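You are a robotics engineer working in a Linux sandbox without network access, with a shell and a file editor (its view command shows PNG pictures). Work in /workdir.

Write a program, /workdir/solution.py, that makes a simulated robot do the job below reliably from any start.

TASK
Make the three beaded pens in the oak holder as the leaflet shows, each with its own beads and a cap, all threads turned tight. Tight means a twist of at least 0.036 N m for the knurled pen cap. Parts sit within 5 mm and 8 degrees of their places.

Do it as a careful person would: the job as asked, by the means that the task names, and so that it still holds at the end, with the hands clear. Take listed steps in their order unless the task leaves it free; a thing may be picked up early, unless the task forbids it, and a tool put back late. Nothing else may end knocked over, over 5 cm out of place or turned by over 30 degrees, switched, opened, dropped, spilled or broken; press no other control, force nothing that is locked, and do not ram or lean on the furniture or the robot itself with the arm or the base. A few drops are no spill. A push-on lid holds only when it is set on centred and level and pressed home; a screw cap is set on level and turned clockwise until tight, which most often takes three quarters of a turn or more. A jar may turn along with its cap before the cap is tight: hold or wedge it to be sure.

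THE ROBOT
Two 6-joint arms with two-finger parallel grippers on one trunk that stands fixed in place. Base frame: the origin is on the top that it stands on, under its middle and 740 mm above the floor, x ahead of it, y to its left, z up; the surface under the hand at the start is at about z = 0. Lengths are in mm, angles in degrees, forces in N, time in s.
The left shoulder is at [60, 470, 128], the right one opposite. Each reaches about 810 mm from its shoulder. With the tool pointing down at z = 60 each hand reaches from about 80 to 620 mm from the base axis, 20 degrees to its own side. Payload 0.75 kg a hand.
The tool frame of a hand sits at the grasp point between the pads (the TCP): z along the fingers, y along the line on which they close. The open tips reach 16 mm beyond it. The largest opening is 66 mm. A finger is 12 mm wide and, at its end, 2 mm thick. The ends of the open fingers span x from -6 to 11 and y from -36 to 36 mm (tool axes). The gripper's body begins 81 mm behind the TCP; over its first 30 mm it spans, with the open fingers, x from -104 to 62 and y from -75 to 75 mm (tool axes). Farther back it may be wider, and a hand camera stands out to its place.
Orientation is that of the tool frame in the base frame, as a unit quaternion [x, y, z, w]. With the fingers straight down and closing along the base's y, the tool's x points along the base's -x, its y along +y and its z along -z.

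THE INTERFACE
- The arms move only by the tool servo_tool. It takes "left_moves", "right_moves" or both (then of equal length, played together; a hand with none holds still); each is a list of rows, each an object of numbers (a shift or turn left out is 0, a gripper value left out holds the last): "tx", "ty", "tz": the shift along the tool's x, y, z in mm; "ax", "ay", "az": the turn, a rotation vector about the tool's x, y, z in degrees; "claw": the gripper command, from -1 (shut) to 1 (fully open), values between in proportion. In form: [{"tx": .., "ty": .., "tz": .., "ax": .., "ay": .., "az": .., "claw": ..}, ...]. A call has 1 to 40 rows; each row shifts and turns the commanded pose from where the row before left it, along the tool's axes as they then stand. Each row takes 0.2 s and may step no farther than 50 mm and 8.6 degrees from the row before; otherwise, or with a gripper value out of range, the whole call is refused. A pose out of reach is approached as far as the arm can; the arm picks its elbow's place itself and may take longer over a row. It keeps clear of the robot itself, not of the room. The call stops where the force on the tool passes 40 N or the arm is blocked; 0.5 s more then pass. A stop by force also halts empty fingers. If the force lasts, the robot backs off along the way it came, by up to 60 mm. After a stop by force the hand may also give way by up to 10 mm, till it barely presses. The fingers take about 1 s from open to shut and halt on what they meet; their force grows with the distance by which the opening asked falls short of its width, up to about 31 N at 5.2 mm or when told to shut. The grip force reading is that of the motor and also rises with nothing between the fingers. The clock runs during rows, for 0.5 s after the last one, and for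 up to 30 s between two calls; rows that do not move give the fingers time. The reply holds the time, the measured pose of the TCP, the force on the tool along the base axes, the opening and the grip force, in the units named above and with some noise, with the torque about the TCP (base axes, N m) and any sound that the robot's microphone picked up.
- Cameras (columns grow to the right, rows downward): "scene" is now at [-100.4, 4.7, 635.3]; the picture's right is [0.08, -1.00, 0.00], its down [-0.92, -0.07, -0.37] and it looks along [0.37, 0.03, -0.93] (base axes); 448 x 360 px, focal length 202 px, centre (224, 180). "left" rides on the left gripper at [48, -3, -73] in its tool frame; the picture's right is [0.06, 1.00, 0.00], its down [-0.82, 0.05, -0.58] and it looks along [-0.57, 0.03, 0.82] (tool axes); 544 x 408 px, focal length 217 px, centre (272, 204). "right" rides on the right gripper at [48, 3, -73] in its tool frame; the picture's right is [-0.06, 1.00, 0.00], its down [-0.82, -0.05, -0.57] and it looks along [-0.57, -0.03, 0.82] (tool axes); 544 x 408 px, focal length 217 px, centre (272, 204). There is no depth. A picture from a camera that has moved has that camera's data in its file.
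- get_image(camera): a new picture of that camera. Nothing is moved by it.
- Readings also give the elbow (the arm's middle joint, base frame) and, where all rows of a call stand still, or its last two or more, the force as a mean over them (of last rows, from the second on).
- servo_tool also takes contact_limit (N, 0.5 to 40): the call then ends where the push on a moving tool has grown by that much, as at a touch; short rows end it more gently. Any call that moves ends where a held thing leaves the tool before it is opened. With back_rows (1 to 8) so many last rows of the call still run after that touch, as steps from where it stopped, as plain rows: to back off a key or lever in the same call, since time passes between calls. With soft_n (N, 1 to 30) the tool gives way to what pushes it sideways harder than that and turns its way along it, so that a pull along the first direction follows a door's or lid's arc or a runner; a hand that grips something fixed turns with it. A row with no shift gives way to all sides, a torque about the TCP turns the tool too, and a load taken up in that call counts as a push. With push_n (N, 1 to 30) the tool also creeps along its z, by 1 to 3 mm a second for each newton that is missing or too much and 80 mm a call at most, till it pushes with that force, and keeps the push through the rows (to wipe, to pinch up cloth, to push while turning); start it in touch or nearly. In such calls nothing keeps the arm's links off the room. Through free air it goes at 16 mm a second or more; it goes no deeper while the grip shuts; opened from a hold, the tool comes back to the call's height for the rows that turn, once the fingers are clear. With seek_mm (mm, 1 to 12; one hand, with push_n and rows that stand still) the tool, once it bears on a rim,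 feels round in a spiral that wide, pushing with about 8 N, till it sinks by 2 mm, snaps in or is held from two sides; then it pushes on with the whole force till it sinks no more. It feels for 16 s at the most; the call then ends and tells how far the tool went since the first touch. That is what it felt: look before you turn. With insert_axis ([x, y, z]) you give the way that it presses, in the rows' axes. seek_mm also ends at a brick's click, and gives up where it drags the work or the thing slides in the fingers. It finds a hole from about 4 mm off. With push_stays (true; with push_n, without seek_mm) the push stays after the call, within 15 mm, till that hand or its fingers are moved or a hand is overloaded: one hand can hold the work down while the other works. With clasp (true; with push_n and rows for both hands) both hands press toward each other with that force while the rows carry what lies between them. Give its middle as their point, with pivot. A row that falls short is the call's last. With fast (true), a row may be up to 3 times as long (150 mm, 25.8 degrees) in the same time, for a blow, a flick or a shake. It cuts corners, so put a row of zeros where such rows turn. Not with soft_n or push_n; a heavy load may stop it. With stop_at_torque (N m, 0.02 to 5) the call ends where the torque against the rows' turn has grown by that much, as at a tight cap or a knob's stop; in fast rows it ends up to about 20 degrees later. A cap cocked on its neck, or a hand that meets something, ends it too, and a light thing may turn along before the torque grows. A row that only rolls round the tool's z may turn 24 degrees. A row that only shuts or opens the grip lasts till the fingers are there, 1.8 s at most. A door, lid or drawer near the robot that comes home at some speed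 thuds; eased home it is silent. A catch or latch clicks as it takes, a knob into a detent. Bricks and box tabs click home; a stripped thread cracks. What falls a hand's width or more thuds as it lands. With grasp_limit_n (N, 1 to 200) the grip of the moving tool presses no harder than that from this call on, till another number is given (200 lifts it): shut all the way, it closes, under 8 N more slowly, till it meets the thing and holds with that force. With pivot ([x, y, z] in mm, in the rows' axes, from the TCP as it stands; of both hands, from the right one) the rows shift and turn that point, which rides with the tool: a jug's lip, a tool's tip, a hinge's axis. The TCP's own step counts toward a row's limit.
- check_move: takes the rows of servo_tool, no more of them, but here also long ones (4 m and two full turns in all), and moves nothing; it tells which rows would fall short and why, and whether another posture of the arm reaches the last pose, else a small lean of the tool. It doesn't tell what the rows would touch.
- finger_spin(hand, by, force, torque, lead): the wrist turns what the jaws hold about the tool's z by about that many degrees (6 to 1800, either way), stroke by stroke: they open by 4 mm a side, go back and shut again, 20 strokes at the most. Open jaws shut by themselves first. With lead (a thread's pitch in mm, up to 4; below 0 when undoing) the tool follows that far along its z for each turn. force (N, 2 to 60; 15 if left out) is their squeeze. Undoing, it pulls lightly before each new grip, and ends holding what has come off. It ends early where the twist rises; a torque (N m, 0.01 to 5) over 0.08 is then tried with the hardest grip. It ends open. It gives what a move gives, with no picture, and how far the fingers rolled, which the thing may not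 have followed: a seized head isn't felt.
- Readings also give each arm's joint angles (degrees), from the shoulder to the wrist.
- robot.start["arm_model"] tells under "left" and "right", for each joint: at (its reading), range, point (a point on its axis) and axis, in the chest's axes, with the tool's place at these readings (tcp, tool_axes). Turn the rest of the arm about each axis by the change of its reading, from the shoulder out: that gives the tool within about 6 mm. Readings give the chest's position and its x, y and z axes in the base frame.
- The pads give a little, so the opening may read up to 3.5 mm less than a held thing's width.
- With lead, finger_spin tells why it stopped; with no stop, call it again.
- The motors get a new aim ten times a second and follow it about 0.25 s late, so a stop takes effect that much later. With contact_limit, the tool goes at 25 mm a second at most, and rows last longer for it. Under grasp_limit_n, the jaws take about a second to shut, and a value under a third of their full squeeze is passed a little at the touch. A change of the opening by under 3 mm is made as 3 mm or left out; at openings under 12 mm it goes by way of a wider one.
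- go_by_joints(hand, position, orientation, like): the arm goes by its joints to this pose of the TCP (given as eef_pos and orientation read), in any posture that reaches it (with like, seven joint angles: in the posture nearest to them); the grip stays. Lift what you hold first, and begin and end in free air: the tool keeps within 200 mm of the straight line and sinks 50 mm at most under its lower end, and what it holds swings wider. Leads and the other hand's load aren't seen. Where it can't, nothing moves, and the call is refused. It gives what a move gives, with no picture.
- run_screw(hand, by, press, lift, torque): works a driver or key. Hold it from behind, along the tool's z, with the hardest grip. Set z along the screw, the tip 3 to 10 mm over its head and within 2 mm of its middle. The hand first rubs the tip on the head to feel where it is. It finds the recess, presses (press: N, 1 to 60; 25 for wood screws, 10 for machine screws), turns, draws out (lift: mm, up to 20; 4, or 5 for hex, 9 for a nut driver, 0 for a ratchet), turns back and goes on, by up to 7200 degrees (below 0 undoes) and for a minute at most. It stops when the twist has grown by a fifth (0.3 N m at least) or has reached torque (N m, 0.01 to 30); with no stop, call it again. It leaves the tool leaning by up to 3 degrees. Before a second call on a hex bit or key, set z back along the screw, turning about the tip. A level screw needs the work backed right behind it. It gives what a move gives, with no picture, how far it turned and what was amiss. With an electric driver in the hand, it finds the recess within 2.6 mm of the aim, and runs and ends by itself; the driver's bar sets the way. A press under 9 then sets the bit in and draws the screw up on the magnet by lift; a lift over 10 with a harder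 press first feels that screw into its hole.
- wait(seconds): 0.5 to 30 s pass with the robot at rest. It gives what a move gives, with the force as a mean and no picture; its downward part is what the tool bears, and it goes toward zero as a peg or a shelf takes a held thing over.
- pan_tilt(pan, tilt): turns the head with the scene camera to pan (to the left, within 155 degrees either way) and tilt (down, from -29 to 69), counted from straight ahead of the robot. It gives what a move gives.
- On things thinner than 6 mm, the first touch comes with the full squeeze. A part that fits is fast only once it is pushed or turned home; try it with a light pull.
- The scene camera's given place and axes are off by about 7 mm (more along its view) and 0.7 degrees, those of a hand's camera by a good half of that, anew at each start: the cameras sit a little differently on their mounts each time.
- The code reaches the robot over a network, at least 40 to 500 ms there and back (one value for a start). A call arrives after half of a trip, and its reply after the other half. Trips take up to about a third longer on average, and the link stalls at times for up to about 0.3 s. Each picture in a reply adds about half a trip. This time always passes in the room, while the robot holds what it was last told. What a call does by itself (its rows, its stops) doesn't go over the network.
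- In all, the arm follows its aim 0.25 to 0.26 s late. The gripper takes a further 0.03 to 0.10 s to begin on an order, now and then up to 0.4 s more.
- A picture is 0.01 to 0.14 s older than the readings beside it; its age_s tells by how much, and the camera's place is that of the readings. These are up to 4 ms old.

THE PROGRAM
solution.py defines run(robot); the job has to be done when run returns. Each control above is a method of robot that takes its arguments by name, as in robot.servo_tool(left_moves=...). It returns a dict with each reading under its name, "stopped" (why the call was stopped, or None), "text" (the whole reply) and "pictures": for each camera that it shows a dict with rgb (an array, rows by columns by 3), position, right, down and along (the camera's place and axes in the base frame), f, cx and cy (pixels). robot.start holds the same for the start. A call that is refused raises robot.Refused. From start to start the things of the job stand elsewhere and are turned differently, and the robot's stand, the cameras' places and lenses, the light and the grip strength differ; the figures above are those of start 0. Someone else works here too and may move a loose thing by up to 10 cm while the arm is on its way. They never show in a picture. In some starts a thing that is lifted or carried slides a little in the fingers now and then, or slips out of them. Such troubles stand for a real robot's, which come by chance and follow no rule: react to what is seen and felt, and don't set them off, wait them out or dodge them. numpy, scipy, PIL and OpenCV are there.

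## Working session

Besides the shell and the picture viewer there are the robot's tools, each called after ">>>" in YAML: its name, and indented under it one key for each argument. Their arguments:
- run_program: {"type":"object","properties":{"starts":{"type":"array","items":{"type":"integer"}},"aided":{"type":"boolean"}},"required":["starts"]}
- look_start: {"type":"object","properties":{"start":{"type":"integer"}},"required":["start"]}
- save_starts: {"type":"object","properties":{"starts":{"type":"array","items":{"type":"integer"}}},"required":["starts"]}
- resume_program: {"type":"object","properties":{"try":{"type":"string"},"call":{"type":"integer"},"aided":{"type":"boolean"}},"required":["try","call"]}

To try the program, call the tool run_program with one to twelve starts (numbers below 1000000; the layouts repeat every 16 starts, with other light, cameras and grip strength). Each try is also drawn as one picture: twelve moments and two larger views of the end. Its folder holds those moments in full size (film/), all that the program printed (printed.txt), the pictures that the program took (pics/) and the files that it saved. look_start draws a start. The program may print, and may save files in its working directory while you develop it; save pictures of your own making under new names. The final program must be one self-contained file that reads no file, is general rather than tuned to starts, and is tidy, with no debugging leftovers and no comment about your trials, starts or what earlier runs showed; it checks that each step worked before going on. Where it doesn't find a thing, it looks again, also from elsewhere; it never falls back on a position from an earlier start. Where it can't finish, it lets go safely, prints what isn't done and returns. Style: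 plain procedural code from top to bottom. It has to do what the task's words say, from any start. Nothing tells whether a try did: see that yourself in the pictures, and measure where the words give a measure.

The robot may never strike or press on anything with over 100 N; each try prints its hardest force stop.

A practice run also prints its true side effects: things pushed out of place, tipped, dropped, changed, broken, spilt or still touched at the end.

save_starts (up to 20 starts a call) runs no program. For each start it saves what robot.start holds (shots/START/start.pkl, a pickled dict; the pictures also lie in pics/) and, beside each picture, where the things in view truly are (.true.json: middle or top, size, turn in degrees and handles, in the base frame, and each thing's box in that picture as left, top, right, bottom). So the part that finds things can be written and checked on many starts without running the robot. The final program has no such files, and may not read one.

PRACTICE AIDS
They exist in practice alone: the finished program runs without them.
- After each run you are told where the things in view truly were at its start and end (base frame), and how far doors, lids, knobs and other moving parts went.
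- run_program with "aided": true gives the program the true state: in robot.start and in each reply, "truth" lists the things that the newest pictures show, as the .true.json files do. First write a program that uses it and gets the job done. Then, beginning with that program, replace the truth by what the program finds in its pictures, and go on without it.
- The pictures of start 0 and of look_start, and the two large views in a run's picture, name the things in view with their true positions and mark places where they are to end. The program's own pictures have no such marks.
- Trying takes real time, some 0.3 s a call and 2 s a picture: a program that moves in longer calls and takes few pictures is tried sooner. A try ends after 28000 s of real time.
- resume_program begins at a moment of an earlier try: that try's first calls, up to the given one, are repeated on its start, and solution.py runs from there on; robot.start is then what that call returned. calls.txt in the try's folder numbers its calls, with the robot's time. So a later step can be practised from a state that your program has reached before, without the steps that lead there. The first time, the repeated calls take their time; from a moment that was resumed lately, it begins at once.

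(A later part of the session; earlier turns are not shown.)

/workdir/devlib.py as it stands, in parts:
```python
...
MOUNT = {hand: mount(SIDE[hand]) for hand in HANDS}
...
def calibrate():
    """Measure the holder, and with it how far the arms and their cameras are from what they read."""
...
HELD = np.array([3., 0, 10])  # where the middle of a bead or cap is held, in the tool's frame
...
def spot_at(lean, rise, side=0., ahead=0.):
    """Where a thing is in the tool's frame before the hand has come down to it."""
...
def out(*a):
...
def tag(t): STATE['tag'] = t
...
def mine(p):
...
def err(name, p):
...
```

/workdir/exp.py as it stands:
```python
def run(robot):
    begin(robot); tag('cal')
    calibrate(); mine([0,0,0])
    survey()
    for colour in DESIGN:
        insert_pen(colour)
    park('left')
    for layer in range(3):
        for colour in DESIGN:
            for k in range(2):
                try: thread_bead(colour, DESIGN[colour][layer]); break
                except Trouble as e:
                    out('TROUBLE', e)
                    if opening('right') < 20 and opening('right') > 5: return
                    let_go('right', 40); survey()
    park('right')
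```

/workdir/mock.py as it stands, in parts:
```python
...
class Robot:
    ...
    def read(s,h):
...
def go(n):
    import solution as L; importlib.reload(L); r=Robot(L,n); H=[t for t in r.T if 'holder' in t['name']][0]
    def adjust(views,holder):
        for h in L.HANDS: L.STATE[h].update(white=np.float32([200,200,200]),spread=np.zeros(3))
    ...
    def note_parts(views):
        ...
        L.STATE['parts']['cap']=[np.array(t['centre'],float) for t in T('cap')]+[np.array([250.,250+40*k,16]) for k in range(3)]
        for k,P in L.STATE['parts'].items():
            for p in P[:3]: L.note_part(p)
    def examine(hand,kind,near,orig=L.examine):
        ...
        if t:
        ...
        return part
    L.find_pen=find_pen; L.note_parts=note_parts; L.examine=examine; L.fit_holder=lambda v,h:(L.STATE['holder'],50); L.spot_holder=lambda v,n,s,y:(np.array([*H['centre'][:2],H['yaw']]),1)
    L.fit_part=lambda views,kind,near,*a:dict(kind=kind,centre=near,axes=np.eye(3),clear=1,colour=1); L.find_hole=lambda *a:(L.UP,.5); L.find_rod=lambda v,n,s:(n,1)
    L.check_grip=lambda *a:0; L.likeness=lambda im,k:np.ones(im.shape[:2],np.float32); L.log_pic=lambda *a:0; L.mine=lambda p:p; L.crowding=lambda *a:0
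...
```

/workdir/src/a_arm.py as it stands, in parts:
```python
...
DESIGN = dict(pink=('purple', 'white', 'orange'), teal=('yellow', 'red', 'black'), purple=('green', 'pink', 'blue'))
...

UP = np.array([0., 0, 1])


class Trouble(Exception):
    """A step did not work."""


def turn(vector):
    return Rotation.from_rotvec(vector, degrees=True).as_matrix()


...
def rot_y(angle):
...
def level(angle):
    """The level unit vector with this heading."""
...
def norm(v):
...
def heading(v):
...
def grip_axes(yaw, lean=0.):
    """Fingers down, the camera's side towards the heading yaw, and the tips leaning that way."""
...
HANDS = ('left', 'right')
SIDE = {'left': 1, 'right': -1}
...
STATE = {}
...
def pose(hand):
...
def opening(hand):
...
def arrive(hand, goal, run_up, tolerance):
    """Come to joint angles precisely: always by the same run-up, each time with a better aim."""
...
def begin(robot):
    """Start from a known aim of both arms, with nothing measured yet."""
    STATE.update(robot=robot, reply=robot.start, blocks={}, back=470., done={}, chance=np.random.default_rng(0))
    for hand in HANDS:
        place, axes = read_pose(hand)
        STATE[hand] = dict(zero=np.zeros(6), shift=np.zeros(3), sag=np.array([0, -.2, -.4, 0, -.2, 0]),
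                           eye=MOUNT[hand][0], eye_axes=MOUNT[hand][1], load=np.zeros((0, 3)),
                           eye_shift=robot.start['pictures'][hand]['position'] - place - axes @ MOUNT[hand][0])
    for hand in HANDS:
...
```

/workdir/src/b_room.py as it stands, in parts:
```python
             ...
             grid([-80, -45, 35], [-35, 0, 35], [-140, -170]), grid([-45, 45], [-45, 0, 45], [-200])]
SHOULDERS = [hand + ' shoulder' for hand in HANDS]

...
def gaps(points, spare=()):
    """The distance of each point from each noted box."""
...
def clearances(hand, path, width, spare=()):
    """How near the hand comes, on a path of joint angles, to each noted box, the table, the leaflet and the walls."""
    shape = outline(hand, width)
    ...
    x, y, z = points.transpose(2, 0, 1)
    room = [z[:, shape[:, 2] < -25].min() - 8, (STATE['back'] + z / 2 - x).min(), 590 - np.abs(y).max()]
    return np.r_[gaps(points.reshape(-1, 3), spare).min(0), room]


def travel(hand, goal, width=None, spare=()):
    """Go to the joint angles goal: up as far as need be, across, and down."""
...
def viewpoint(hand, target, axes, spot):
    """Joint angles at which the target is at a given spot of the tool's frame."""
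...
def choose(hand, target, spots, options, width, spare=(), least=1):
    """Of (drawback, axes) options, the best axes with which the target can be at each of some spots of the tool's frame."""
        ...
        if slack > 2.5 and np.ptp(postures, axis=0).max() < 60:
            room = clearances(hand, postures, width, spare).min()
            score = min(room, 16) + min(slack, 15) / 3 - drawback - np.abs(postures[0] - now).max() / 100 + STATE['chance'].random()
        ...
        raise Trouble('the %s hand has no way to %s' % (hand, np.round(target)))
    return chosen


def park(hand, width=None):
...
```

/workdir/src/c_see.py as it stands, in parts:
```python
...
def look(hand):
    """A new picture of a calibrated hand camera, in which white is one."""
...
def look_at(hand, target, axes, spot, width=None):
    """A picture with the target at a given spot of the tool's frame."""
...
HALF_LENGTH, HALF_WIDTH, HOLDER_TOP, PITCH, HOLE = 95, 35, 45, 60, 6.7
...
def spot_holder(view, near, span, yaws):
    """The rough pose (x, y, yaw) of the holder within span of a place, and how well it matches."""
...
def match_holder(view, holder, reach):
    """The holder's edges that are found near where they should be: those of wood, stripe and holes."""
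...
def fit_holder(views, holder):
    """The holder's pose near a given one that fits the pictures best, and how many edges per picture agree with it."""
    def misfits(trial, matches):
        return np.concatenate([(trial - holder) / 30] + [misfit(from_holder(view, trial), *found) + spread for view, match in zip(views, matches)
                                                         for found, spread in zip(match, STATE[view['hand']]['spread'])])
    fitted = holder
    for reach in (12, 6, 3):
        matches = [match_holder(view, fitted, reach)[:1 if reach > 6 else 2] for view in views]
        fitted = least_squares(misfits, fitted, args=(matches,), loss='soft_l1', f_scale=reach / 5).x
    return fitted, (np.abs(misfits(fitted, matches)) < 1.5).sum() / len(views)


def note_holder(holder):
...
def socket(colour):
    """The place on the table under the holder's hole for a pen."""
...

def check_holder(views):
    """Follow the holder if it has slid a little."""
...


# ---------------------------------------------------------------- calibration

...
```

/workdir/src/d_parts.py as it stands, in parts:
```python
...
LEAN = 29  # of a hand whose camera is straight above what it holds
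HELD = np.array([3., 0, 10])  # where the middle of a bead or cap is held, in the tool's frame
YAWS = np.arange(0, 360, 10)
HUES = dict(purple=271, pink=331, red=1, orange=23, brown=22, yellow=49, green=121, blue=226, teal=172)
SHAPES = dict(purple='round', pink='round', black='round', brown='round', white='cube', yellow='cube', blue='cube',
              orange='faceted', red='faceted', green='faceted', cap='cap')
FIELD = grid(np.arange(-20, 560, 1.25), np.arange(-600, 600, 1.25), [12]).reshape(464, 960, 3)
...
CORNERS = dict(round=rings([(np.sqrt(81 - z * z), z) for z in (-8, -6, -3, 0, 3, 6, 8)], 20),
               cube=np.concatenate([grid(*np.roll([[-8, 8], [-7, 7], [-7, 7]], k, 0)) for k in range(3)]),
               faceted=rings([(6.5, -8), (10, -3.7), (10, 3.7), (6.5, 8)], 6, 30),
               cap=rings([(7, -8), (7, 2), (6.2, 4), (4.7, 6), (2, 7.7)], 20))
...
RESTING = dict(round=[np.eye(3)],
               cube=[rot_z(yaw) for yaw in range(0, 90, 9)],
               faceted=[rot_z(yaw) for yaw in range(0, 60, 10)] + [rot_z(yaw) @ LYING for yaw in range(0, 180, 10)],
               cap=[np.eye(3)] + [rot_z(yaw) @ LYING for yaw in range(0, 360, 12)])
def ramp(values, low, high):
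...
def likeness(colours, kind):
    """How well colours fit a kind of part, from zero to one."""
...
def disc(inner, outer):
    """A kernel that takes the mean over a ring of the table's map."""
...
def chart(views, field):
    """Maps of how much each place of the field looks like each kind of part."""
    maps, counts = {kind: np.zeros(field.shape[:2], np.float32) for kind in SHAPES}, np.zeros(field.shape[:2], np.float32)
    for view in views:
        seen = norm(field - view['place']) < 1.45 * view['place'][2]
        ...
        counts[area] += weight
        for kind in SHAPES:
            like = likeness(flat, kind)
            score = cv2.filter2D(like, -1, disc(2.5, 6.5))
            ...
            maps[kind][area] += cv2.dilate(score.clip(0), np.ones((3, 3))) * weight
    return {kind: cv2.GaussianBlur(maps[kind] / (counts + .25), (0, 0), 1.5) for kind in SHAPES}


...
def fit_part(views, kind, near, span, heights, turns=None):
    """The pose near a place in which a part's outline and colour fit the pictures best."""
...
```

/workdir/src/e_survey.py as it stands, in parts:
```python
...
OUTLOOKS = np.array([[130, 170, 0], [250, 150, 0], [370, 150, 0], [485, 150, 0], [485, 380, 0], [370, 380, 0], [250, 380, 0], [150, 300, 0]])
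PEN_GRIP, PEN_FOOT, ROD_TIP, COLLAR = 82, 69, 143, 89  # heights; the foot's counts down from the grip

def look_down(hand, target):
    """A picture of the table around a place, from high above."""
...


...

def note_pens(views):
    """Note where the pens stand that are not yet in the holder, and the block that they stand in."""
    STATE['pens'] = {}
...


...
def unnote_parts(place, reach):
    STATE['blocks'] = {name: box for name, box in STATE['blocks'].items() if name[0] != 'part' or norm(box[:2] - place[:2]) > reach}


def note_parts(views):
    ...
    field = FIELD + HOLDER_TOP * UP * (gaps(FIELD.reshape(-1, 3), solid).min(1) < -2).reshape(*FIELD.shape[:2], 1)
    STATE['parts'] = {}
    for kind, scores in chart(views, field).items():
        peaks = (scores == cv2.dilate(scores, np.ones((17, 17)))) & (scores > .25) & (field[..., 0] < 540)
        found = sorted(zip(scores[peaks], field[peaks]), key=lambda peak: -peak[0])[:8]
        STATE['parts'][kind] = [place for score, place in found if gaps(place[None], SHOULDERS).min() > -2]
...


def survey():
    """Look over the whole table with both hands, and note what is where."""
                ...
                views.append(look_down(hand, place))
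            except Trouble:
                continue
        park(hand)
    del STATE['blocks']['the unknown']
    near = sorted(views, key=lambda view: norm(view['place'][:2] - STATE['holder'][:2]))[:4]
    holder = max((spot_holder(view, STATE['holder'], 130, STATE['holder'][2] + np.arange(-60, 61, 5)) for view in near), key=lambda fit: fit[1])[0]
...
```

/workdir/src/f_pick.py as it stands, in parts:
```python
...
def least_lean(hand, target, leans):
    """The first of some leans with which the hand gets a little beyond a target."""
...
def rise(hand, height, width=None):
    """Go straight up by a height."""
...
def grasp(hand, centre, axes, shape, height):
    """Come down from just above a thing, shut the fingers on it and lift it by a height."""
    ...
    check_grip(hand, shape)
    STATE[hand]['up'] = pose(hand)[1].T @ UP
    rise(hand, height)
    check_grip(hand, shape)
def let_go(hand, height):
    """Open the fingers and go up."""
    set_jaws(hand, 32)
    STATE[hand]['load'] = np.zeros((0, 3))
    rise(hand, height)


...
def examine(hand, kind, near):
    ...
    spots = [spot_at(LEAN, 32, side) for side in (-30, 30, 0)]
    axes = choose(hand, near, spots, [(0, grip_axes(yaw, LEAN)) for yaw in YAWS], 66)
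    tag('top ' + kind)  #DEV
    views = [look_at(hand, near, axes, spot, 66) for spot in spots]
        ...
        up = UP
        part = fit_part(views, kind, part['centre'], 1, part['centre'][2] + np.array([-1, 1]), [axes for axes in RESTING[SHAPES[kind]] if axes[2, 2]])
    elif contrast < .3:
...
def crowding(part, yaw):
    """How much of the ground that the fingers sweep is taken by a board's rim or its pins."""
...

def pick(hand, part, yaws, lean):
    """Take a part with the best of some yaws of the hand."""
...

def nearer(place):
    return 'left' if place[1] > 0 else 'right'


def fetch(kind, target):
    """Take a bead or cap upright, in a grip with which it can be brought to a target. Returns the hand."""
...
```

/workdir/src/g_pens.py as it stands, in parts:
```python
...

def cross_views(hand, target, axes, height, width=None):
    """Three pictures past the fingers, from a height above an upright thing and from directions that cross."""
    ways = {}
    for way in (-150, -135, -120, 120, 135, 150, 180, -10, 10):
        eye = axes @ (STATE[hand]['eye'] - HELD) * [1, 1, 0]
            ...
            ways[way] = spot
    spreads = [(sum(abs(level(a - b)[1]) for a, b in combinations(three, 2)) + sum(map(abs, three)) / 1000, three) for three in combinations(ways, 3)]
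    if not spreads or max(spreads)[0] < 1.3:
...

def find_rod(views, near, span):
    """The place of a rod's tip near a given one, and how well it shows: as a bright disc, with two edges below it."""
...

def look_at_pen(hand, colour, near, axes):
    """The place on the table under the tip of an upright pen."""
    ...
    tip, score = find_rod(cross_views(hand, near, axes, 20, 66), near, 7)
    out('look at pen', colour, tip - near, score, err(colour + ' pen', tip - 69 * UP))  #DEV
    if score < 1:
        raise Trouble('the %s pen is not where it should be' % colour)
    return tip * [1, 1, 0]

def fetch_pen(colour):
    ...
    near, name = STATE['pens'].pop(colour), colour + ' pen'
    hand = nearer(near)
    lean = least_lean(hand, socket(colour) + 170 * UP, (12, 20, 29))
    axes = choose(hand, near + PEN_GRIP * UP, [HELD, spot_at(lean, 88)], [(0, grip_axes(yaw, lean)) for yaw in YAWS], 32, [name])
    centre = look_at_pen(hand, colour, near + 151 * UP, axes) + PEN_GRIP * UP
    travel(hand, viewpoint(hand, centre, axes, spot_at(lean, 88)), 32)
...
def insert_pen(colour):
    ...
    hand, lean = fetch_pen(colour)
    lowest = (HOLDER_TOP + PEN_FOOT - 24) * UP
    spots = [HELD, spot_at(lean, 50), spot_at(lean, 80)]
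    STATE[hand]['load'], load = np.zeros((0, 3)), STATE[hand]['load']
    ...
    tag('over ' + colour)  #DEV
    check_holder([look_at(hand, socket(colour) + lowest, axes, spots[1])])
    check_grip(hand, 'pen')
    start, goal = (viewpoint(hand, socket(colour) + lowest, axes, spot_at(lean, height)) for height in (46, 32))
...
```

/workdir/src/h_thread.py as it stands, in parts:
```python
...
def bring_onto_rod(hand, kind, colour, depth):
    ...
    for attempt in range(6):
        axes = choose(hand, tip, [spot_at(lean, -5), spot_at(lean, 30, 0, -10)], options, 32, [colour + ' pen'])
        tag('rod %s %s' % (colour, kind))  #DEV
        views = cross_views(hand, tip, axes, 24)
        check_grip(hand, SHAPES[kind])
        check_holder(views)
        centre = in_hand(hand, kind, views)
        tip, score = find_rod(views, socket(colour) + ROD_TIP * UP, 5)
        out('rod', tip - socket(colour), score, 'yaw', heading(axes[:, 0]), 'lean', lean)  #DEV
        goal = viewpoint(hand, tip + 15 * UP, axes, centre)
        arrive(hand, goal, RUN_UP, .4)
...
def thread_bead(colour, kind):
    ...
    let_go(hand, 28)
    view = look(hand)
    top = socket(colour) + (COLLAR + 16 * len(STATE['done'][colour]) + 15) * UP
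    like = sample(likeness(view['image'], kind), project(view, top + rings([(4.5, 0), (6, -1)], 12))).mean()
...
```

View /workdir/tmp/m.png

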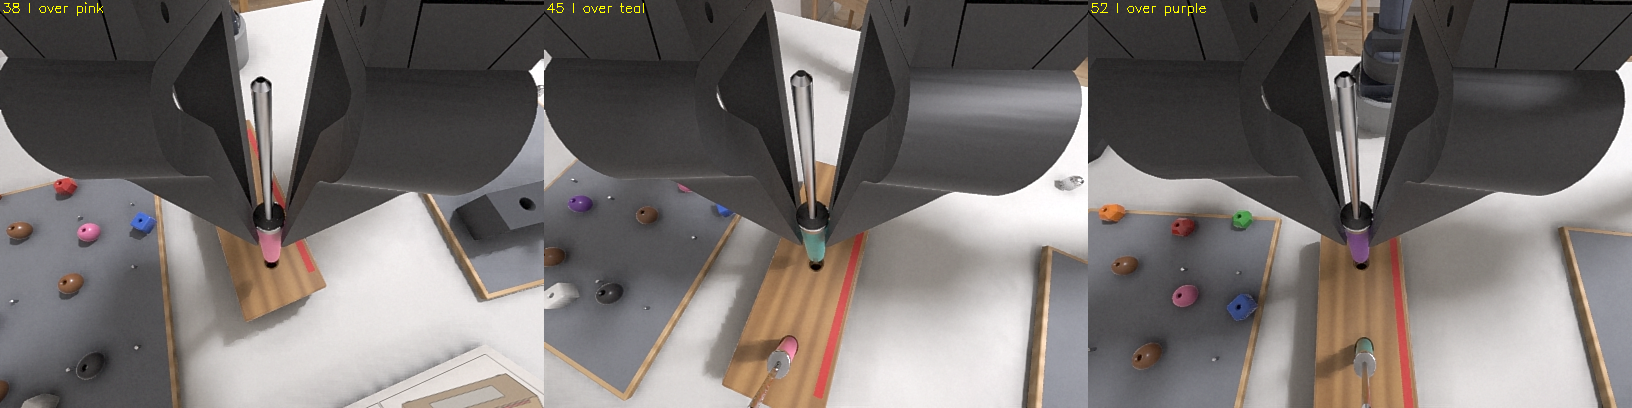

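```bash
cd /workdir && python - <<'E'
s=open('src/c_see.py').read()
a=s.index("def check_holder"); b=s.index("# ---------------------------------------------------------------- calibration")
s=s[:a]+'''def find_holder(hand):
    """Measure the holder anew from where all of it is in view, until two measurements agree."""
    spot, last = STATE[hand]['eye'] + 280 * rot_y(-50) @ UP, STATE['holder']
    tag('holder')  #DEV
    for attempt in range(4):
        target = np.array([*last[:2], 20])
        options = [(10 * abs(level(yaw - last[2])[0]) + abs(lean - 20) / 4, grip_axes(yaw, lean)) for yaw in YAWS for lean in (5, 20, 30)]
        view = look_at(hand, target, choose(hand, target, [spot], options, opening(hand)), spot)
        holder, agreeing = fit_holder([view], spot_holder(view, last, 130, last[2] + np.arange(-60, 61, 5))[0])
        out('find holder', holder - last, agreeing)  #DEV
        if agreeing > 30:
            note_holder(holder)
            if norm(holder - last) < 2.5:
                return
            last = holder
    raise Trouble('the holder was not found')


'''+s[b:]
s=s.replace("[:1 if reach > 6 else 2] for view in views]\n        fitted","[:1 if reach > 6 else 2] for view in views]\n        fitted")
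s=s.replace("np.concatenate([(trial - holder) / 30]","np.concatenate([(trial - holder) / 3]")
s=s.replace("for reach in (12, 6, 3):\n        matches = [match_holder(view, fitted, reach)[:1 if reach > 6 else 2]","for reach in (8, 4, 2):\n        matches = [match_holder(view, fitted, reach)[:1 if reach > 6 else 2]")
open('src/c_see.py','w').write(s)
s=open('src/d_parts.py').read()
s=s.replace("YAWS = np.arange(0, 360, 10)\n","")
open('src/d_parts.py','w').write(s)
s=open('src/a_arm.py').read()
s=s.replace("UP = np.array([0., 0, 1])\n","UP = np.array([0., 0, 1])\nYAWS = np.arange(0, 360, 10)\n")
open('src/a_arm.py','w').write(s)
s=open('src/e_survey.py').read()
a=s.index("    near = sorted(views"); b=s.index("    note_pens(views)\n    note_parts")
s=s[:a]+s[b:]
s=s.replace("""        park(hand)
    del STATE['blocks']['the unknown']""","""        if hand == 'right':
            find_holder(hand)
        park(hand)
    del STATE['blocks']['the unknown']""")
open('src/e_survey.py','w').write(s)
s=open('src/g_pens.py').read()
s=s.replace("""    check_holder([look_at(hand, socket(colour) + lowest, axes, spots[1])])
""","""    travel(hand, viewpoint(hand, socket(colour) + lowest, axes, spots[1]))
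    look(hand)  #DEV
""")
s=s.replace("    lowest = (HOLDER_TOP","    find_holder(hand)\n    lowest = (HOLDER_TOP")
open('src/g_pens.py','w').write(s)
s=open('src/h_thread.py').read()
s=s.replace("        check_holder(views)\n","")
open('src/h_thread.py','w').write(s)
s=open('mock.py').read()
s=s.replace("(L.STATE['holder'],50)","(L.STATE['holder'],60)")
open('mock.py','w').write(s)
E
python build.py dev exp.py; python mock.py 0 10 15 7 2>&1 | grep -v "^ \|^$\|Traceback" | cut -c1-200
```

```text
0 time 392 {'pink': 3, 'teal': 3, 'purple': 3}
^^
solution.Trouble: the right hand has no way to [258.  94.  20.]
10 time 117 {}
^^
solution.Trouble: the right hand has no way to [403.  31.  20.]
15 time 117 {}
7 time 525 {'pink': 3, 'teal': 3, 'purple': 3}
```

>>> run_program:
  starts: [0]
  aided: true

```text
start 0: the program ran to its end; ended at 229 s after 101 calls; force stops 0; side effects: bp pen pink is still touched; picture: runs/024_start0/film.png
truly, at the start (base frame, mm): oak pen holder middle [284.0, -17.0, 23.0], turned -175.0 degrees; pink pen blank middle [363.0, 225.0, 82.0], turned -94.0 degrees; purple round bead middle [323.0, -270.0, 16.0], turned 143.0 degrees; white cube bead middle [396.0, -215.0, 16.0], turned -116.0 degrees; orange faceted bead middle [182.0, -293.0, 16.0], turned 152.0 degrees; teal pen blank middle [370.0, 345.0, 82.0], turned -94.0 degrees; yellow cube bead middle [422.0, -310.0, 16.0], turned -155.0 degrees; black round bead middle [377.0, -176.0, 16.0], turned -142.0 degrees; purple pen blank middle [367.0, 285.0, 82.0], turned -94.0 degrees; pink round bead middle [258.0, -182.0, 16.0], turned 67.0 degrees; blue cube bead middle [264.0, -127.0, 16.0], turned 49.0 degrees; brown round bead middle [305.0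, -196.0, 16.0], turned -90.0 degrees; bead board middle [305.0, -224.0, 7.0], turned -90.0 degrees; brown round bead middle [375.0, -252.0, 16.0], turned -90.0 degrees; brown round bead middle [235.0, -251.0, 16.0], turned -90.0 degrees; pen blank board middle [307.0, 289.0, 23.0], turned -94.0 degrees
truly, at the end (base frame, mm): oak pen holder middle [284.0, -17.0, 23.0], turned -175.0 degrees; pink pen blank middle [287.0, 109.0, 171.0], turned -114.0 degrees; purple round bead middle [323.0, -270.0, 16.0], turned 143.0 degrees; white cube bead middle [396.0, -215.0, 16.0], turned -116.0 degrees; teal pen blank middle [370.0, 345.0, 82.0], turned -94.0 degrees; yellow cube bead middle [422.0, -310.0, 16.0], turned -155.0 degrees; black round bead middle [377.0, -176.0, 16.0], turned -142.0 degrees; purple pen blank middle [366.0, 285.0, 82.0], turned -94.0 degrees; pink round bead middle [258.0, -182.0, 16.0], turned 67.0 degrees; blue cube bead middle [264.0, -127.0, 16.0], turned 49.0 degrees; knurled pen cap middle [81.0, 212.0, 8.0], turned -67.0 degrees; pen blank board middle [307.0, 289.0, 23.0], turned -94.0 degrees; brown round bead middle [375.0, -252.0, 16.0], turned -90.0 degrees; beaded pen leaflet middle [563.0, -59.0, 133.0], turned -88.0 degrees; brown round bead middle [235.0, -251.0, 16.0], turned -90.0 degrees; bead board middle [305.0, -224.0, 7.0], turned -90.0 degrees
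Traceback (most recent call last):
  File "solution.py", line 1344, in run
    try: run_(robot)
         ~~~~^^^^^^^
  File "solution.py", line 1328, in run
    insert_pen(colour)
    ~~~~~~~~~~^^^^^^^^
  File "solution.py", line 1182, in insert_pen
    find_holder(hand)
    ~~~~~~~~~~~^^^^^^
  File "solution.py", line 584, in find_holder
    raise Trouble('the holder was not found')
<run_path>.Trouble: the holder was not found
```

```bash
cd /workdir && grep "find holder" runs/024_start0/out.txt; python v.py 024_start0 -t holder -c 3 -g .8 -n 0 3
```

```text
 189.1 find holder [-0.52  0.5  -0.06] 86.0
 221.4 find holder [-81.73  -5.41  -1.21] 17.0
 223.7 find holder [-79.22 -19.37   8.56] 14.0
 226.0 find holder [-81.59  -4.88  -1.68] 16.0
 228.1 find holder [-81.7   -5.43  -1.41] 15.0
```

View /workdir/tmp/m.png

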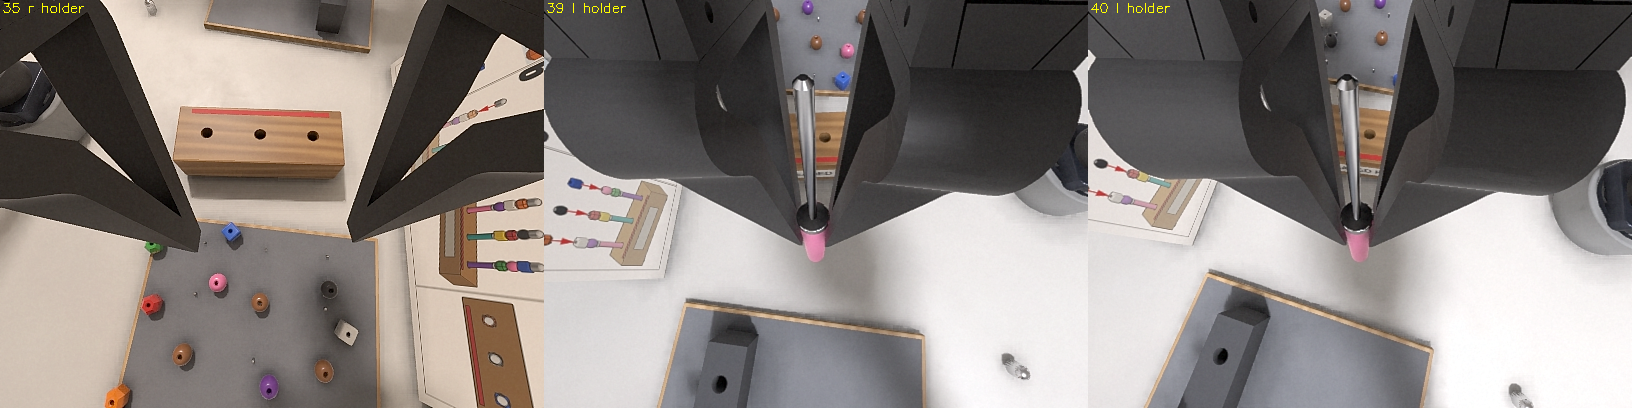

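```bash
cd /workdir && python - <<'E'
s=open('src/c_see.py').read()
s=s.replace("spot, last = STATE[hand]['eye'] + 280 * rot_y(-50) @ UP, STATE['holder']","spot, last = np.array([0, 0, 185]), STATE['holder']")
s=s.replace("abs(lean - 20) / 4, grip_axes(yaw, lean)) for yaw in YAWS for lean in (5, 20, 30)]","abs(lean - 10) / 4, grip_axes(yaw, lean)) for yaw in YAWS for lean in (-5, 10, 25)]")
s=s.replace("if agreeing > 30:","if agreeing > 45:")
open('src/c_see.py','w').write(s)
s=open('src/g_pens.py').read()
s=s.replace("for way in (-150, -135, -120, 120, 135, 150, 180, -10, 10):","for way in range(-60, 61, 15):")
s=s.replace(" + sum(map(abs, three)) / 1000, three)",", three)")
open('src/g_pens.py','w').write(s)
E
python build.py dev exp.py; python mock.py 0 10 15 7 13 4 2>&1 | grep -v "^ \|^$\|Traceback" | cut -c1-200
```

```text
ution.py", line 1328, in run
solution.Trouble: the left hand has no view of [224. -22. 143.]
0 time 211 {'pink': 0, 'teal': 0}
10 time 426 {'pink': 3, 'teal': 3, 'purple': 3}
15 time 422 {'pink': 3, 'teal': 3, 'purple': 3}
7 time 521 {'pink': 3, 'teal': 3, 'purple': 3}
TROUBLE the right hand has no way to [448. -83.   9.]
13 time 573 {'pink': 3, 'teal': 3, 'purple': 3}
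4 time 489 {'pink': 3, 'teal': 3, 'purple': 3}
```

>>> run_program:
  starts: [0]
  aided: true

```text
start 0: the program ran to its end; ended at 372 s after 164 calls; force stops 0; side effects: none; picture: runs/025_start0/film.png
truly, at the start (base frame, mm): oak pen holder middle [284.0, -17.0, 23.0], turned -175.0 degrees; pink pen blank middle [363.0, 225.0, 82.0], turned -94.0 degrees; purple round bead middle [323.0, -270.0, 16.0], turned 143.0 degrees; white cube bead middle [396.0, -215.0, 16.0], turned -116.0 degrees; orange faceted bead middle [182.0, -293.0, 16.0], turned 152.0 degrees; teal pen blank middle [370.0, 345.0, 82.0], turned -94.0 degrees; yellow cube bead middle [422.0, -310.0, 16.0], turned -155.0 degrees; black round bead middle [377.0, -176.0, 16.0], turned -142.0 degrees; purple pen blank middle [367.0, 285.0, 82.0], turned -94.0 degrees; pink round bead middle [258.0, -182.0, 16.0], turned 67.0 degrees; blue cube bead middle [264.0, -127.0, 16.0], turned 49.0 degrees; brown round bead middle [305.0, -196.0, 16.0], turned -90.0 degrees; bead board middle [305.0, -224.0, 7.0], turned -90.0 degrees; brown round bead middle [375.0, -252.0, 16.0], turned -90.0 degrees; brown round bead middle [235.0, -251.0, 16.0], turned -90.0 degrees; pen blank board middle [307.0, 289.0, 23.0], turned -94.0 degrees
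truly, at the end (base frame, mm): oak pen holder middle [284.0, -17.0, 23.0], turned -175.0 degrees; purple round bead middle [323.0, -270.0, 16.0], turned 143.0 degrees; white cube bead middle [396.0, -215.0, 16.0], turned -116.0 degrees; orange faceted bead middle [182.0, -293.0, 16.0], turned 152.0 degrees; teal pen blank middle [284.0, -17.0, 74.0], turned 46.0 degrees; yellow cube bead middle [422.0, -310.0, 16.0], turned -155.0 degrees; red faceted bead middle [194.0, -210.0, 16.0], turned -154.0 degrees; black round bead middle [377.0, -176.0, 16.0], turned -142.0 degrees; purple pen blank middle [224.0, -23.0, 74.0], turned -172.0 degrees; green faceted bead middle [182.0, -150.0, 16.0], turned 147.0 degrees; pink round bead middle [258.0, -182.0, 16.0], turned 67.0 degrees; blue cube bead middle [264.0, -127.0, 16.0], turned 49.0 degrees; brown round bead middle [305.0, -196.0, 16.0], turned -90.0 degrees; bead board middle [305.0, -224.0, 7.0], turned -90.0 degrees; brown round bead middle [235.0, -251.0, 16.0], turned -90.0 degrees; brown round bead middle [375.0, -252.0, 16.0], turned -90.0 degrees
  ~~~~^^^^^^^
  File "solution.py", line 1328, in run
    insert_pen(colour)
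    ~~~~~~~~~~^^^^^^^^
  File "solution.py", line 1201, in insert_pen
    place = look_at_pen(hand, colour, socket(colour) + ROD_TIP * UP, axes)
  File "solution.py", line 1155, in look_at_pen
    tip, score = find_rod(cross_views(hand, near, axes, 20, 66), near, 7)
                          ~~~~~~~~~~~^^^^^^^^^^^^^^^^^^^^^^^^^^
  File "solution.py", line 1123, in cross_views
    raise Trouble('the %s hand has no view of %s' % (hand, np.round(target)))
<run_path>.Trouble: the left hand has no view of [222. -21. 143.]
```

```bash
cd /workdir && python - <<'E'
s=open('src/g_pens.py').read()
a=s.index("def cross_views"); b=s.index("def find_rod")
s=s[:a]+'''def rod_spots(lean):
    """Three spots of the tool's frame at which the camera sees a rod's tip past the fingers, from directions that cross."""
    eye = grip_axes(0, lean) @ (MOUNT['left'][0] - HELD)
    return [spot_at(lean, 24, 42 * level(way)[1], eye[0] + 42 * level(way)[0]) for way in (-55, 0, 55)]


'''+s[b:]
a=s.index("def look_at_pen"); b=s.index("    out('look at pen'")
s=s[:a]+'''def look_at_pen(hand, colour, near, axes, lean):
    """The place on the table under the tip of an upright pen."""
    tag('pen ' + colour)  #DEV
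    tip, score = find_rod([look_at(hand, near, axes, spot, 32) for spot in rod_spots(lean)], near, 7)
'''+s[b:]
s=s.replace("[HELD, spot_at(lean, 88)], [(0","[HELD] + [spot + spot_at(lean, 69) - HELD for spot in rod_spots(lean)], [(0")
s=s.replace("near + 151 * UP, axes)","near + 151 * UP, axes, lean)").replace("ROD_TIP * UP, axes)","ROD_TIP * UP, axes, lean)")
s=s.replace("spots = [HELD, spot_at(lean, 50), spot_at(lean, 80)]","spots = [HELD, spot_at(lean, 50), spot_at(lean, 80)] + [spot + spot_at(lean, 53) - HELD for spot in rod_spots(lean)]")
open('src/g_pens.py','w').write(s)
s=open('src/h_thread.py').read()
s=s.replace("[spot_at(lean, -5), spot_at(lean, 30, 0, -10)], options","[spot_at(lean, -5), spot_at(lean, 30, 0, -10)] + rod_spots(lean), options")
s=s.replace("cross_views(hand, tip, axes, 24)","[look_at(hand, tip, axes, spot) for spot in rod_spots(lean)]")
open('src/h_thread.py','w').write(s)
E
python build.py dev exp.py; (python mock.py 0 1 2 3 4 5 6 7 & python mock.py 8 9 10 11 12 13 14 15; wait) 2>&1 | grep -v "^ \|^$\|Traceback" | cut -c1-200
```

```text
0 time 437 {'pink': 3, 'teal': 3, 'purple': 3}
1 time 477 {'pink': 3, 'teal': 3, 'purple': 3}
2 time 438 {'pink': 3, 'teal': 3, 'purple': 3}
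3 time 467 {'pink': 3, 'teal': 3, 'purple': 3}
4 time 488 {'pink': 3, 'teal': 3, 'purple': 3}
5 time 463 {'pink': 3, 'teal': 3, 'purple': 3}
6 time 516 {'pink': 3, 'teal': 3, 'purple': 3}
7 time 563 {'pink': 3, 'teal': 3, 'purple': 3}
8 time 522 {'pink': 3, 'teal': 3, 'purple': 3}
9 time 483 {'pink': 3, 'teal': 3, 'purple': 3}
10 time 443 {'pink': 3, 'teal': 3, 'purple': 3}
11 time 437 {'pink': 3, 'teal': 3, 'purple': 3}
12 time 486 {'pink': 3, 'teal': 3, 'purple': 3}
TROUBLE the right hand has no way to [448. -83.   9.]
13 time 577 {'pink': 3, 'teal': 3, 'purple': 3}
14 time 430 {'pink': 3, 'teal': 3, 'purple': 3}
15 time 425 {'pink': 3, 'teal': 3, 'purple': 3}
```

```bash
cd /workdir && python - <<'E'
s=open('src/a_arm.py').read()
s=s.replace('''    """A step did not work."""
''','''    """A step did not work."""


class NoWay(Trouble):
    """The hand has no room for a step."""
''')
s=s.replace("blocks={}, back=470., done={},","blocks={}, done={}, busy=None,")
s=s.replace("load=np.zeros((0, 3)),\n","load=np.zeros((0, 3)), origin=None,\n")
open('src/a_arm.py','w').write(s)

s=open('src/b_room.py').read()
s=s.replace("to each noted box, the table, the leaflet and the walls","to each noted box, the table, the walls and the leaflet")
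s=s.replace("(STATE['back'] + z / 2 - x).min(), 590 - np.abs(y).max()]","590 - np.abs(y).max(), (LEAFLET + z / 2 - x).min()]")
s=s.replace("SHOULDERS = [","LEAFLET = 470  # it leans back from somewhere beyond this line\nSHOULDERS = [")
a=s.index("            room = clearances(hand, postures"); b=s.index("    return chosen")
s=s[:a]+'''            *gap, leaflet = clearances(hand, postures, width, spare)
            room = min(*gap, leaflet + max(0, target[0] + 25 - LEAFLET - target[2] / 2))
            score = min(room, 16) + min(leaflet, 0) / 3 + min(slack, 15) / 3 - np.abs(postures[0] - now).max() / 100
            score += STATE['chance'].random() - drawback
            if room > least and score > best:
                best, chosen = score, axes
    if chosen is None:
        raise NoWay('the %s hand has no way to %s' % (hand, np.round(target)))
'''+s[b:]
s=s.rstrip()+'''
    if STATE['busy'] == hand:
        STATE['busy'] = None


def use(hand):
    """Make way for a hand."""
    if STATE['busy'] not in (None, hand):
        park(STATE['busy'])
    STATE['busy'] = hand
    return hand


'''
open('src/b_room.py','w').write(s)

s=open('src/d_parts.py').read()
s=s.replace("""    maps, counts = {kind: np.zeros(field.shape[:2], np.float32) for kind in SHAPES}, np.zeros(field.shape[:2], np.float32)
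""","""    counts = np.zeros(field.shape[:2], np.float32)
    maps = {kind: counts.copy() for kind in (*SHAPES, 'felt')}
""")
s=s.replace("""        for kind in SHAPES:
            like = likeness(flat, kind)""","""        maps['felt'][area] += cv2.filter2D(ramp(flat.max(2), .65, .55) * ramp(np.ptp(flat, axis=2), .15, .1), -1, disc(0, 17)) ** 4 * weight
        for kind in SHAPES:
            like = likeness(flat, kind)""")
s=s.replace("(0, 0), 1.5) for kind in SHAPES}","(0, 0), 1.5) for kind in maps}").replace("like each kind of part.\"\"\"\n    counts","like each kind of part, and like bare felt.\"\"\"\n    counts")
open('src/d_parts.py','w').write(s)

s=open('src/e_survey.py').read()
s=s.replace("""    STATE['parts'] = {}
    for kind, scores in chart(views, field).items():
""","""    maps = chart(views, field)
    STATE.update(parts={}, felt=np.c_[FIELD[::4, ::4].reshape(-1, 3), maps.pop('felt')[::4, ::4].ravel()])
    for kind, scores in maps.items():
""")
s=s.replace("""key=lambda peak: -peak[0])[:8]""","""key=lambda peak: -peak[0])[:8]""")
s=s.replace("""    STATE['blocks'] = {name: box for name, box in STATE['blocks'].items() if name[0] != 'part' or norm(box[:2] - place[:2]) > reach}
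""","""    \"\"\"Forget the loose parts near a place.\"\"\"
    STATE['blocks'] = {name: box for name, box in STATE['blocks'].items() if name[0] != 'part' or norm(box[:2] - place[:2]) > reach}
    STATE['parts'] = {kind: [other for other in places if norm(other - place) > reach] for kind, places in STATE['parts'].items()}


def free_place(hand):
    \"\"\"Where a part can be put on the felt, with room all round.\"\"\"
    places, felt = STATE['felt'][:, :3] + 4 * UP, STATE['felt'][:, 3]
    return places[np.argmax(np.minimum(gaps(places * [1, 1, 0]).min(1), 60) + 100 * felt - norm(places - [310, 260 * SIDE[hand], 16]) / 6)]
""")
s=s.replace("""    for hand in HANDS:
        for place in OUTLOOKS""","""    for hand in HANDS:
        use(hand)
        for place in OUTLOOKS""")
s=s.replace("""        if hand == 'right':
            find_holder(hand)
        park(hand)
    del STATE['blocks']['the unknown']""","""    del STATE['blocks']['the unknown']
    find_holder(use(nearer(STATE['holder'])))""")
s=s.replace("            except Trouble:\n                continue","            except NoWay:\n                continue")
s=s.replace("def look_down(","def nearer(place):\n    return 'left' if place[1] > 0 else 'right'\n\n\ndef look_down(")
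open('src/e_survey.py','w').write(s)
s=open('src/a_arm.py').read()
s=s.replace("blocks={}, done={},","blocks={}, parts={}, done={},")
open('src/a_arm.py','w').write(s)

s=open('src/f_pick.py').read()
s=s.replace("""    STATE[hand]['up'] = pose(hand)[1].T @ UP
""","""    STATE[hand].update(up=pose(hand)[1].T @ UP, origin=(centre, axes, height))
""")
s=s.replace("    STATE[hand]['load'] = np.zeros((0, 3))\n    rise(hand, height)\n",'''    STATE[hand].update(load=np.zeros((0, 3)), origin=None)
    rise(hand, height)


def put_down(hand, centre, axes, height):
    """Lower the held thing from a height to a place, and let go of it."""
    above, goal = (viewpoint(hand, centre + gap * UP, axes, HELD) for gap in (height, 1))
    travel(hand, above)
    arrive(hand, goal, above - goal, 3)
    let_go(hand, height)
''')
s=s.replace("[(0, grip_axes(yaw, LEAN)) for yaw in YAWS], 66)\n    tag('top","[(abs(lean - LEAN), grip_axes(yaw, lean)) for yaw in YAWS for lean in (LEAN, 10, -10)], 66)\n    tag('top")
a=s.index("def pick(")
s=s[:a]+'''def grip_yaws(part):
    """The yaws of the hand with which the fingers get a good hold of a part."""
    shape, first = SHAPES[part['kind']], heading(part['axes'][:, 1]) + 90
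    if shape in ('faceted', 'cap') and part['up'][2] < .5:
        return heading(part['up']) + np.arange(0, 360, 90 if shape == 'faceted' else 180)
    return first + np.arange(0, 360, dict(cube=90, faceted=60).get(shape, 10))


def pick(hand, part, grips):
    """Take a part with the best of some (drawback, yaw, lean) grips. Returns that grip."""
    centre = part['centre']
    unnote_parts(centre, 14)
    options = [(drawback + crowding(part, yaw), grip_axes(yaw, lean)) for drawback, yaw, lean in grips]
    axes = choose(hand, centre, [HELD, HELD + [-8, 0, 25]], options, 32)
    grip = next(grip for grip, option in zip(grips, options) if option[1] is axes)
    tag('hover ' + part['kind'])  #DEV
    again = fit_part([look_at(hand, centre, axes, spot_at(grip[2], 25), 32)], part['kind'], centre, 3, [centre[2]], [part['axes']])
    out('hover', again['centre'] - centre, again['clear'], again['colour'], 'grip', np.array(grip))  #DEV
    grasp(hand, again['centre'], axes, SHAPES[part['kind']], 30)
    STATE[hand]['load'] = HELD + CORNERS['cube']
    return grip


def placing(hand, centre, lean):
    """Axes with which the hand can put a part down at a place."""
    return choose(hand, centre, [HELD, spot_at(lean, 30)], [(0, grip_axes(yaw, lean)) for yaw in YAWS], 32)


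def stand_up(hand, part):
    """Take a lying part across its axis, and put it on the felt with the hand tipped over. Returns its new place."""
    up, place = part['up'], free_place(hand)
    tilt = np.degrees(np.arccos(up[2]))
    swings = {heading(-up): tilt, heading(up): 180 - tilt if tilt > 80 and part['kind'] != 'cap' else -tilt}
    after = {(yaw, lean): np.clip(lean - swing, -44, 38) for yaw, swing in swings.items() for lean in (38, 29, 10, -10, -30, -42)}
    rest = {(yaw, lean): abs(lean - after[yaw, lean] - swings[yaw]) for yaw, lean in after}
    try:
        _, yaw, lean = pick(hand, part, [(rest[grip] / 3 + abs(grip[1] - LEAN) / 10, *grip) for grip in rest if rest[grip] < 18])
    except NoWay:
        return move_aside(hand, part)
    put_down(hand, place + UP, placing(hand, place, after[yaw, lean]), 30)
    return place


def move_aside(hand, part):
    """Bring a part, as it lies, to where the hand has more room. Returns its new place."""
    place = free_place(hand)
    _, _, lean = pick(hand, part, [(abs(lean - 10) / 10, yaw, lean) for yaw in grip_yaws(part) for lean in (29, 10, -10, -30)])
    put_down(hand, place, placing(hand, place, lean), 30)
    return place


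def fetch(kind, target):
    """Take a bead or cap upright, in a grip with which it can be brought to a target. Returns the hand."""
    while STATE['parts'][kind]:
        near = STATE['parts'][kind].pop(0)
        hand = use(nearer(near))
        for attempt in range(5):
            part = examine(hand, kind, near)
            if part is None:
                break
            if part['up'][2] < .99:
                near = stand_up(hand, part)
                continue
            try:
                pick(hand, part, [(0, yaw, least_lean(hand, target, (LEAN, 36, 42))) for yaw in grip_yaws(part)])
                return hand
            except NoWay:
                near = move_aside(hand, part)
    raise Trouble('no %s part was found' % kind)


'''
s=s.replace("""                pick(hand, part, [(0, yaw, least_lean(hand, target, (LEAN, 36, 42))) for yaw in grip_yaws(part)])""","""                pick(hand, part, [(0, yaw, lean) for yaw in grip_yaws(part)])""")
s=s.replace("        hand = use(nearer(near))\n","        hand = use(nearer(near))\n        lean = least_lean(hand, target, (LEAN, 36, 42))\n")
open('src/f_pick.py','w').write(s)

s=open('src/g_pens.py').read()
s=s.replace("    hand = nearer(near)\n","    hand = use(nearer(near))\n")
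a=s.index("    place = look_at_pen(hand, colour, socket")
s=s[:a]+'''

def pen_is_in(colour):
    """Look whether a pen stands in its hole of the holder."""
    hand, tip = use(STATE['busy'] or nearer(STATE['holder'])), socket(colour) + ROD_TIP * UP
    axes = choose(hand, tip, rod_spots(LEAN), [(0, grip_axes(yaw, LEAN)) for yaw in YAWS], 32)
    if look_at_pen(hand, colour, tip, axes, LEAN) is None:
        return False
    STATE['done'][colour] = []
    note_holder(STATE['holder'])
    return True


'''
s=s.replace(" + [spot + spot_at(lean, 53) - HELD for spot in rod_spots(lean)]","")
s=s.replace("""    if score < 1:
        raise Trouble('the %s pen is not where it should be' % colour)
    return tip * [1, 1, 0]""","""    return tip if score > 1.2 else None""").replace("The place on the table under the tip of an upright pen.","The place of the tip of an upright pen, or None.")
s=s.replace("""    centre = look_at_pen(hand, colour, near + 151 * UP, axes, lean) + PEN_GRIP * UP
""","""    tip = look_at_pen(hand, colour, near + 151 * UP, axes, lean)
    if tip is None:
        raise Trouble('the %s pen is not where it was' % colour)
    centre = tip - 69 * UP
""")
open('src/g_pens.py','w').write(s)

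s=open('src/h_thread.py').read()
a=s.index("    view = look(hand)\n    top =")
s=s[:a]+'''

def bead_is_on(colour, kind):
    """Look whether a bead is the top one on the rod of a pen."""
    hand, tip = use(STATE['busy'] or nearer(STATE['holder'])), socket(colour) + ROD_TIP * UP
    spot = spot_at(LEAN, 24)
    view = look_at(hand, tip, choose(hand, tip, [spot], [(0, grip_axes(yaw, LEAN)) for yaw in YAWS], 32), spot, 32)
    centre = socket(colour) + (COLLAR + 16 * len(STATE['done'][colour]) + 8) * UP
    part = fit_part([view], kind, centre, 4, [centre[2]], [axes for axes in RESTING[SHAPES[kind]] if axes[2, 2] > .9])
    out('THREADED', kind, part['clear'], part['colour'], part['centre'] - centre, err(kind, centre))  #DEV
    if part['clear'] < .62 or part['colour'] < .75:
        return False
    STATE['done'][colour].append(kind)
    return True


'''
s=s.replace("""        goal = viewpoint(hand, tip + 15""","""        if score < 1.1:
            find_holder(hand)
            tip = socket(colour) + ROD_TIP * UP
            continue
        goal = viewpoint(hand, tip + 15""")
open('src/h_thread.py','w').write(s)
s=open('src/f_pick.py').read()
s=s.replace("if axes[2, 2]])","if axes[2, 2] > .9])")
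open('src/f_pick.py','w').write(s)
s=open('mock.py').read()
s=s.replace("        for k,P in L.STATE['parts'].items():","        L.STATE['felt']=np.c_[L.FIELD[::4,::4].reshape(-1,3),np.ones(116*240)]\n        for k,P in L.STATE['parts'].items():")
s=s.replace("L.find_rod=lambda v,n,s:(n,1)","L.find_rod=lambda v,n,s:(n,2)")
open('mock.py','w').write(s)
E
cat > src/j_run.py <<'E'
# ---------------------------------------------------------------- the job

def free_hands():
    """Put back what the hands hold, open them and go up."""
    for hand in HANDS:
        try:
            if STATE[hand]['origin'] and opening(hand) > 5:
                rise(hand, 30)
                put_down(hand, *STATE[hand]['origin'])
        except Trouble as trouble:
            print(trouble)
        if opening(hand) < 25:
            let_go(hand, 30)


def persist(act, check, *names):
    """Do a step until a look shows that it has worked."""
    for attempt in range(6):
        try:
            if attempt:
                survey()
            act(*names)
        except Trouble as trouble:
            print(trouble)
            out('TROUBLE', trouble)  #DEV
        try:
            free_hands()
            if check(*names):
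                return
        except Trouble as trouble:
            print(trouble)
            out('TROUBLE in check', trouble)  #DEV
    raise Trouble('gave up after six tries')


E
cat > exp.py <<'E'
def run(robot):
    begin(robot); tag('cal')
    calibrate(); mine([0,0,0])
    survey()
    for colour in DESIGN:
        persist(insert_pen, pen_is_in, colour)
    for layer in range(3):
        for colour in DESIGN:
            persist(thread_bead, bead_is_on, colour, DESIGN[colour][layer])
    park(STATE['busy'])
E
python build.py dev exp.py; (python mock.py 0 1 2 3 4 5 6 7 & python mock.py 8 9 10 11 12 13 14 15; wait) 2>&1 | grep -v "^ \|^$\|Traceback" | cut -c1-200
```

```text
no red part was found
TROUBLE no red part was found
0 time 449 {'pink': 3, 'teal': 3, 'purple': 3}
1 time 490 {'pink': 3, 'teal': 3, 'purple': 3}
2 time 456 {'pink': 3, 'teal': 3, 'purple': 3}
3 time 471 {'pink': 3, 'teal': 3, 'purple': 3}
no red part was found
TROUBLE no red part was found
no blue part was found
TROUBLE no blue part was found
4 time 438 {'pink': 3, 'teal': 3, 'purple': 3}
no orange part was found
TROUBLE no orange part was found
5 time 471 {'pink': 3, 'teal': 3, 'purple': 3}
no green part was found
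TROUBLE no green part was found
no pink part was found
TROUBLE no pink part was found
no orange part was found
TROUBLE no orange part was found
6 time 450 {'pink': 3, 'teal': 3, 'purple': 3}
no pink part was found
TROUBLE no pink part was found
no orange part was found
TROUBLE no orange part was found
7 time 504 {'pink': 3, 'teal': 3, 'purple': 3}
8 time 533 {'pink': 3, 'teal': 3, 'purple': 3}
9 time 507 {'pink': 3, 'teal': 3, 'purple': 3}
10 time 456 {'pink': 3, 'teal': 3, 'purple': 3}
11 time 453 {'pink': 3, 'teal': 3, 'purple': 3}
12 time 484 {'pink': 3, 'teal': 3, 'purple': 3}
no red part was found
TROUBLE no red part was found
no orange part was found
TROUBLE no orange part was found
no blue part was found
TROUBLE no blue part was found
13 time 435 {'pink': 3, 'teal': 3, 'purple': 3}
14 time 435 {'pink': 3, 'teal': 3, 'purple': 3}
no red part was found
TROUBLE no red part was found
no orange part was found
TROUBLE no orange part was found
15 time 388 {'pink': 3, 'teal': 3, 'purple': 3}
```

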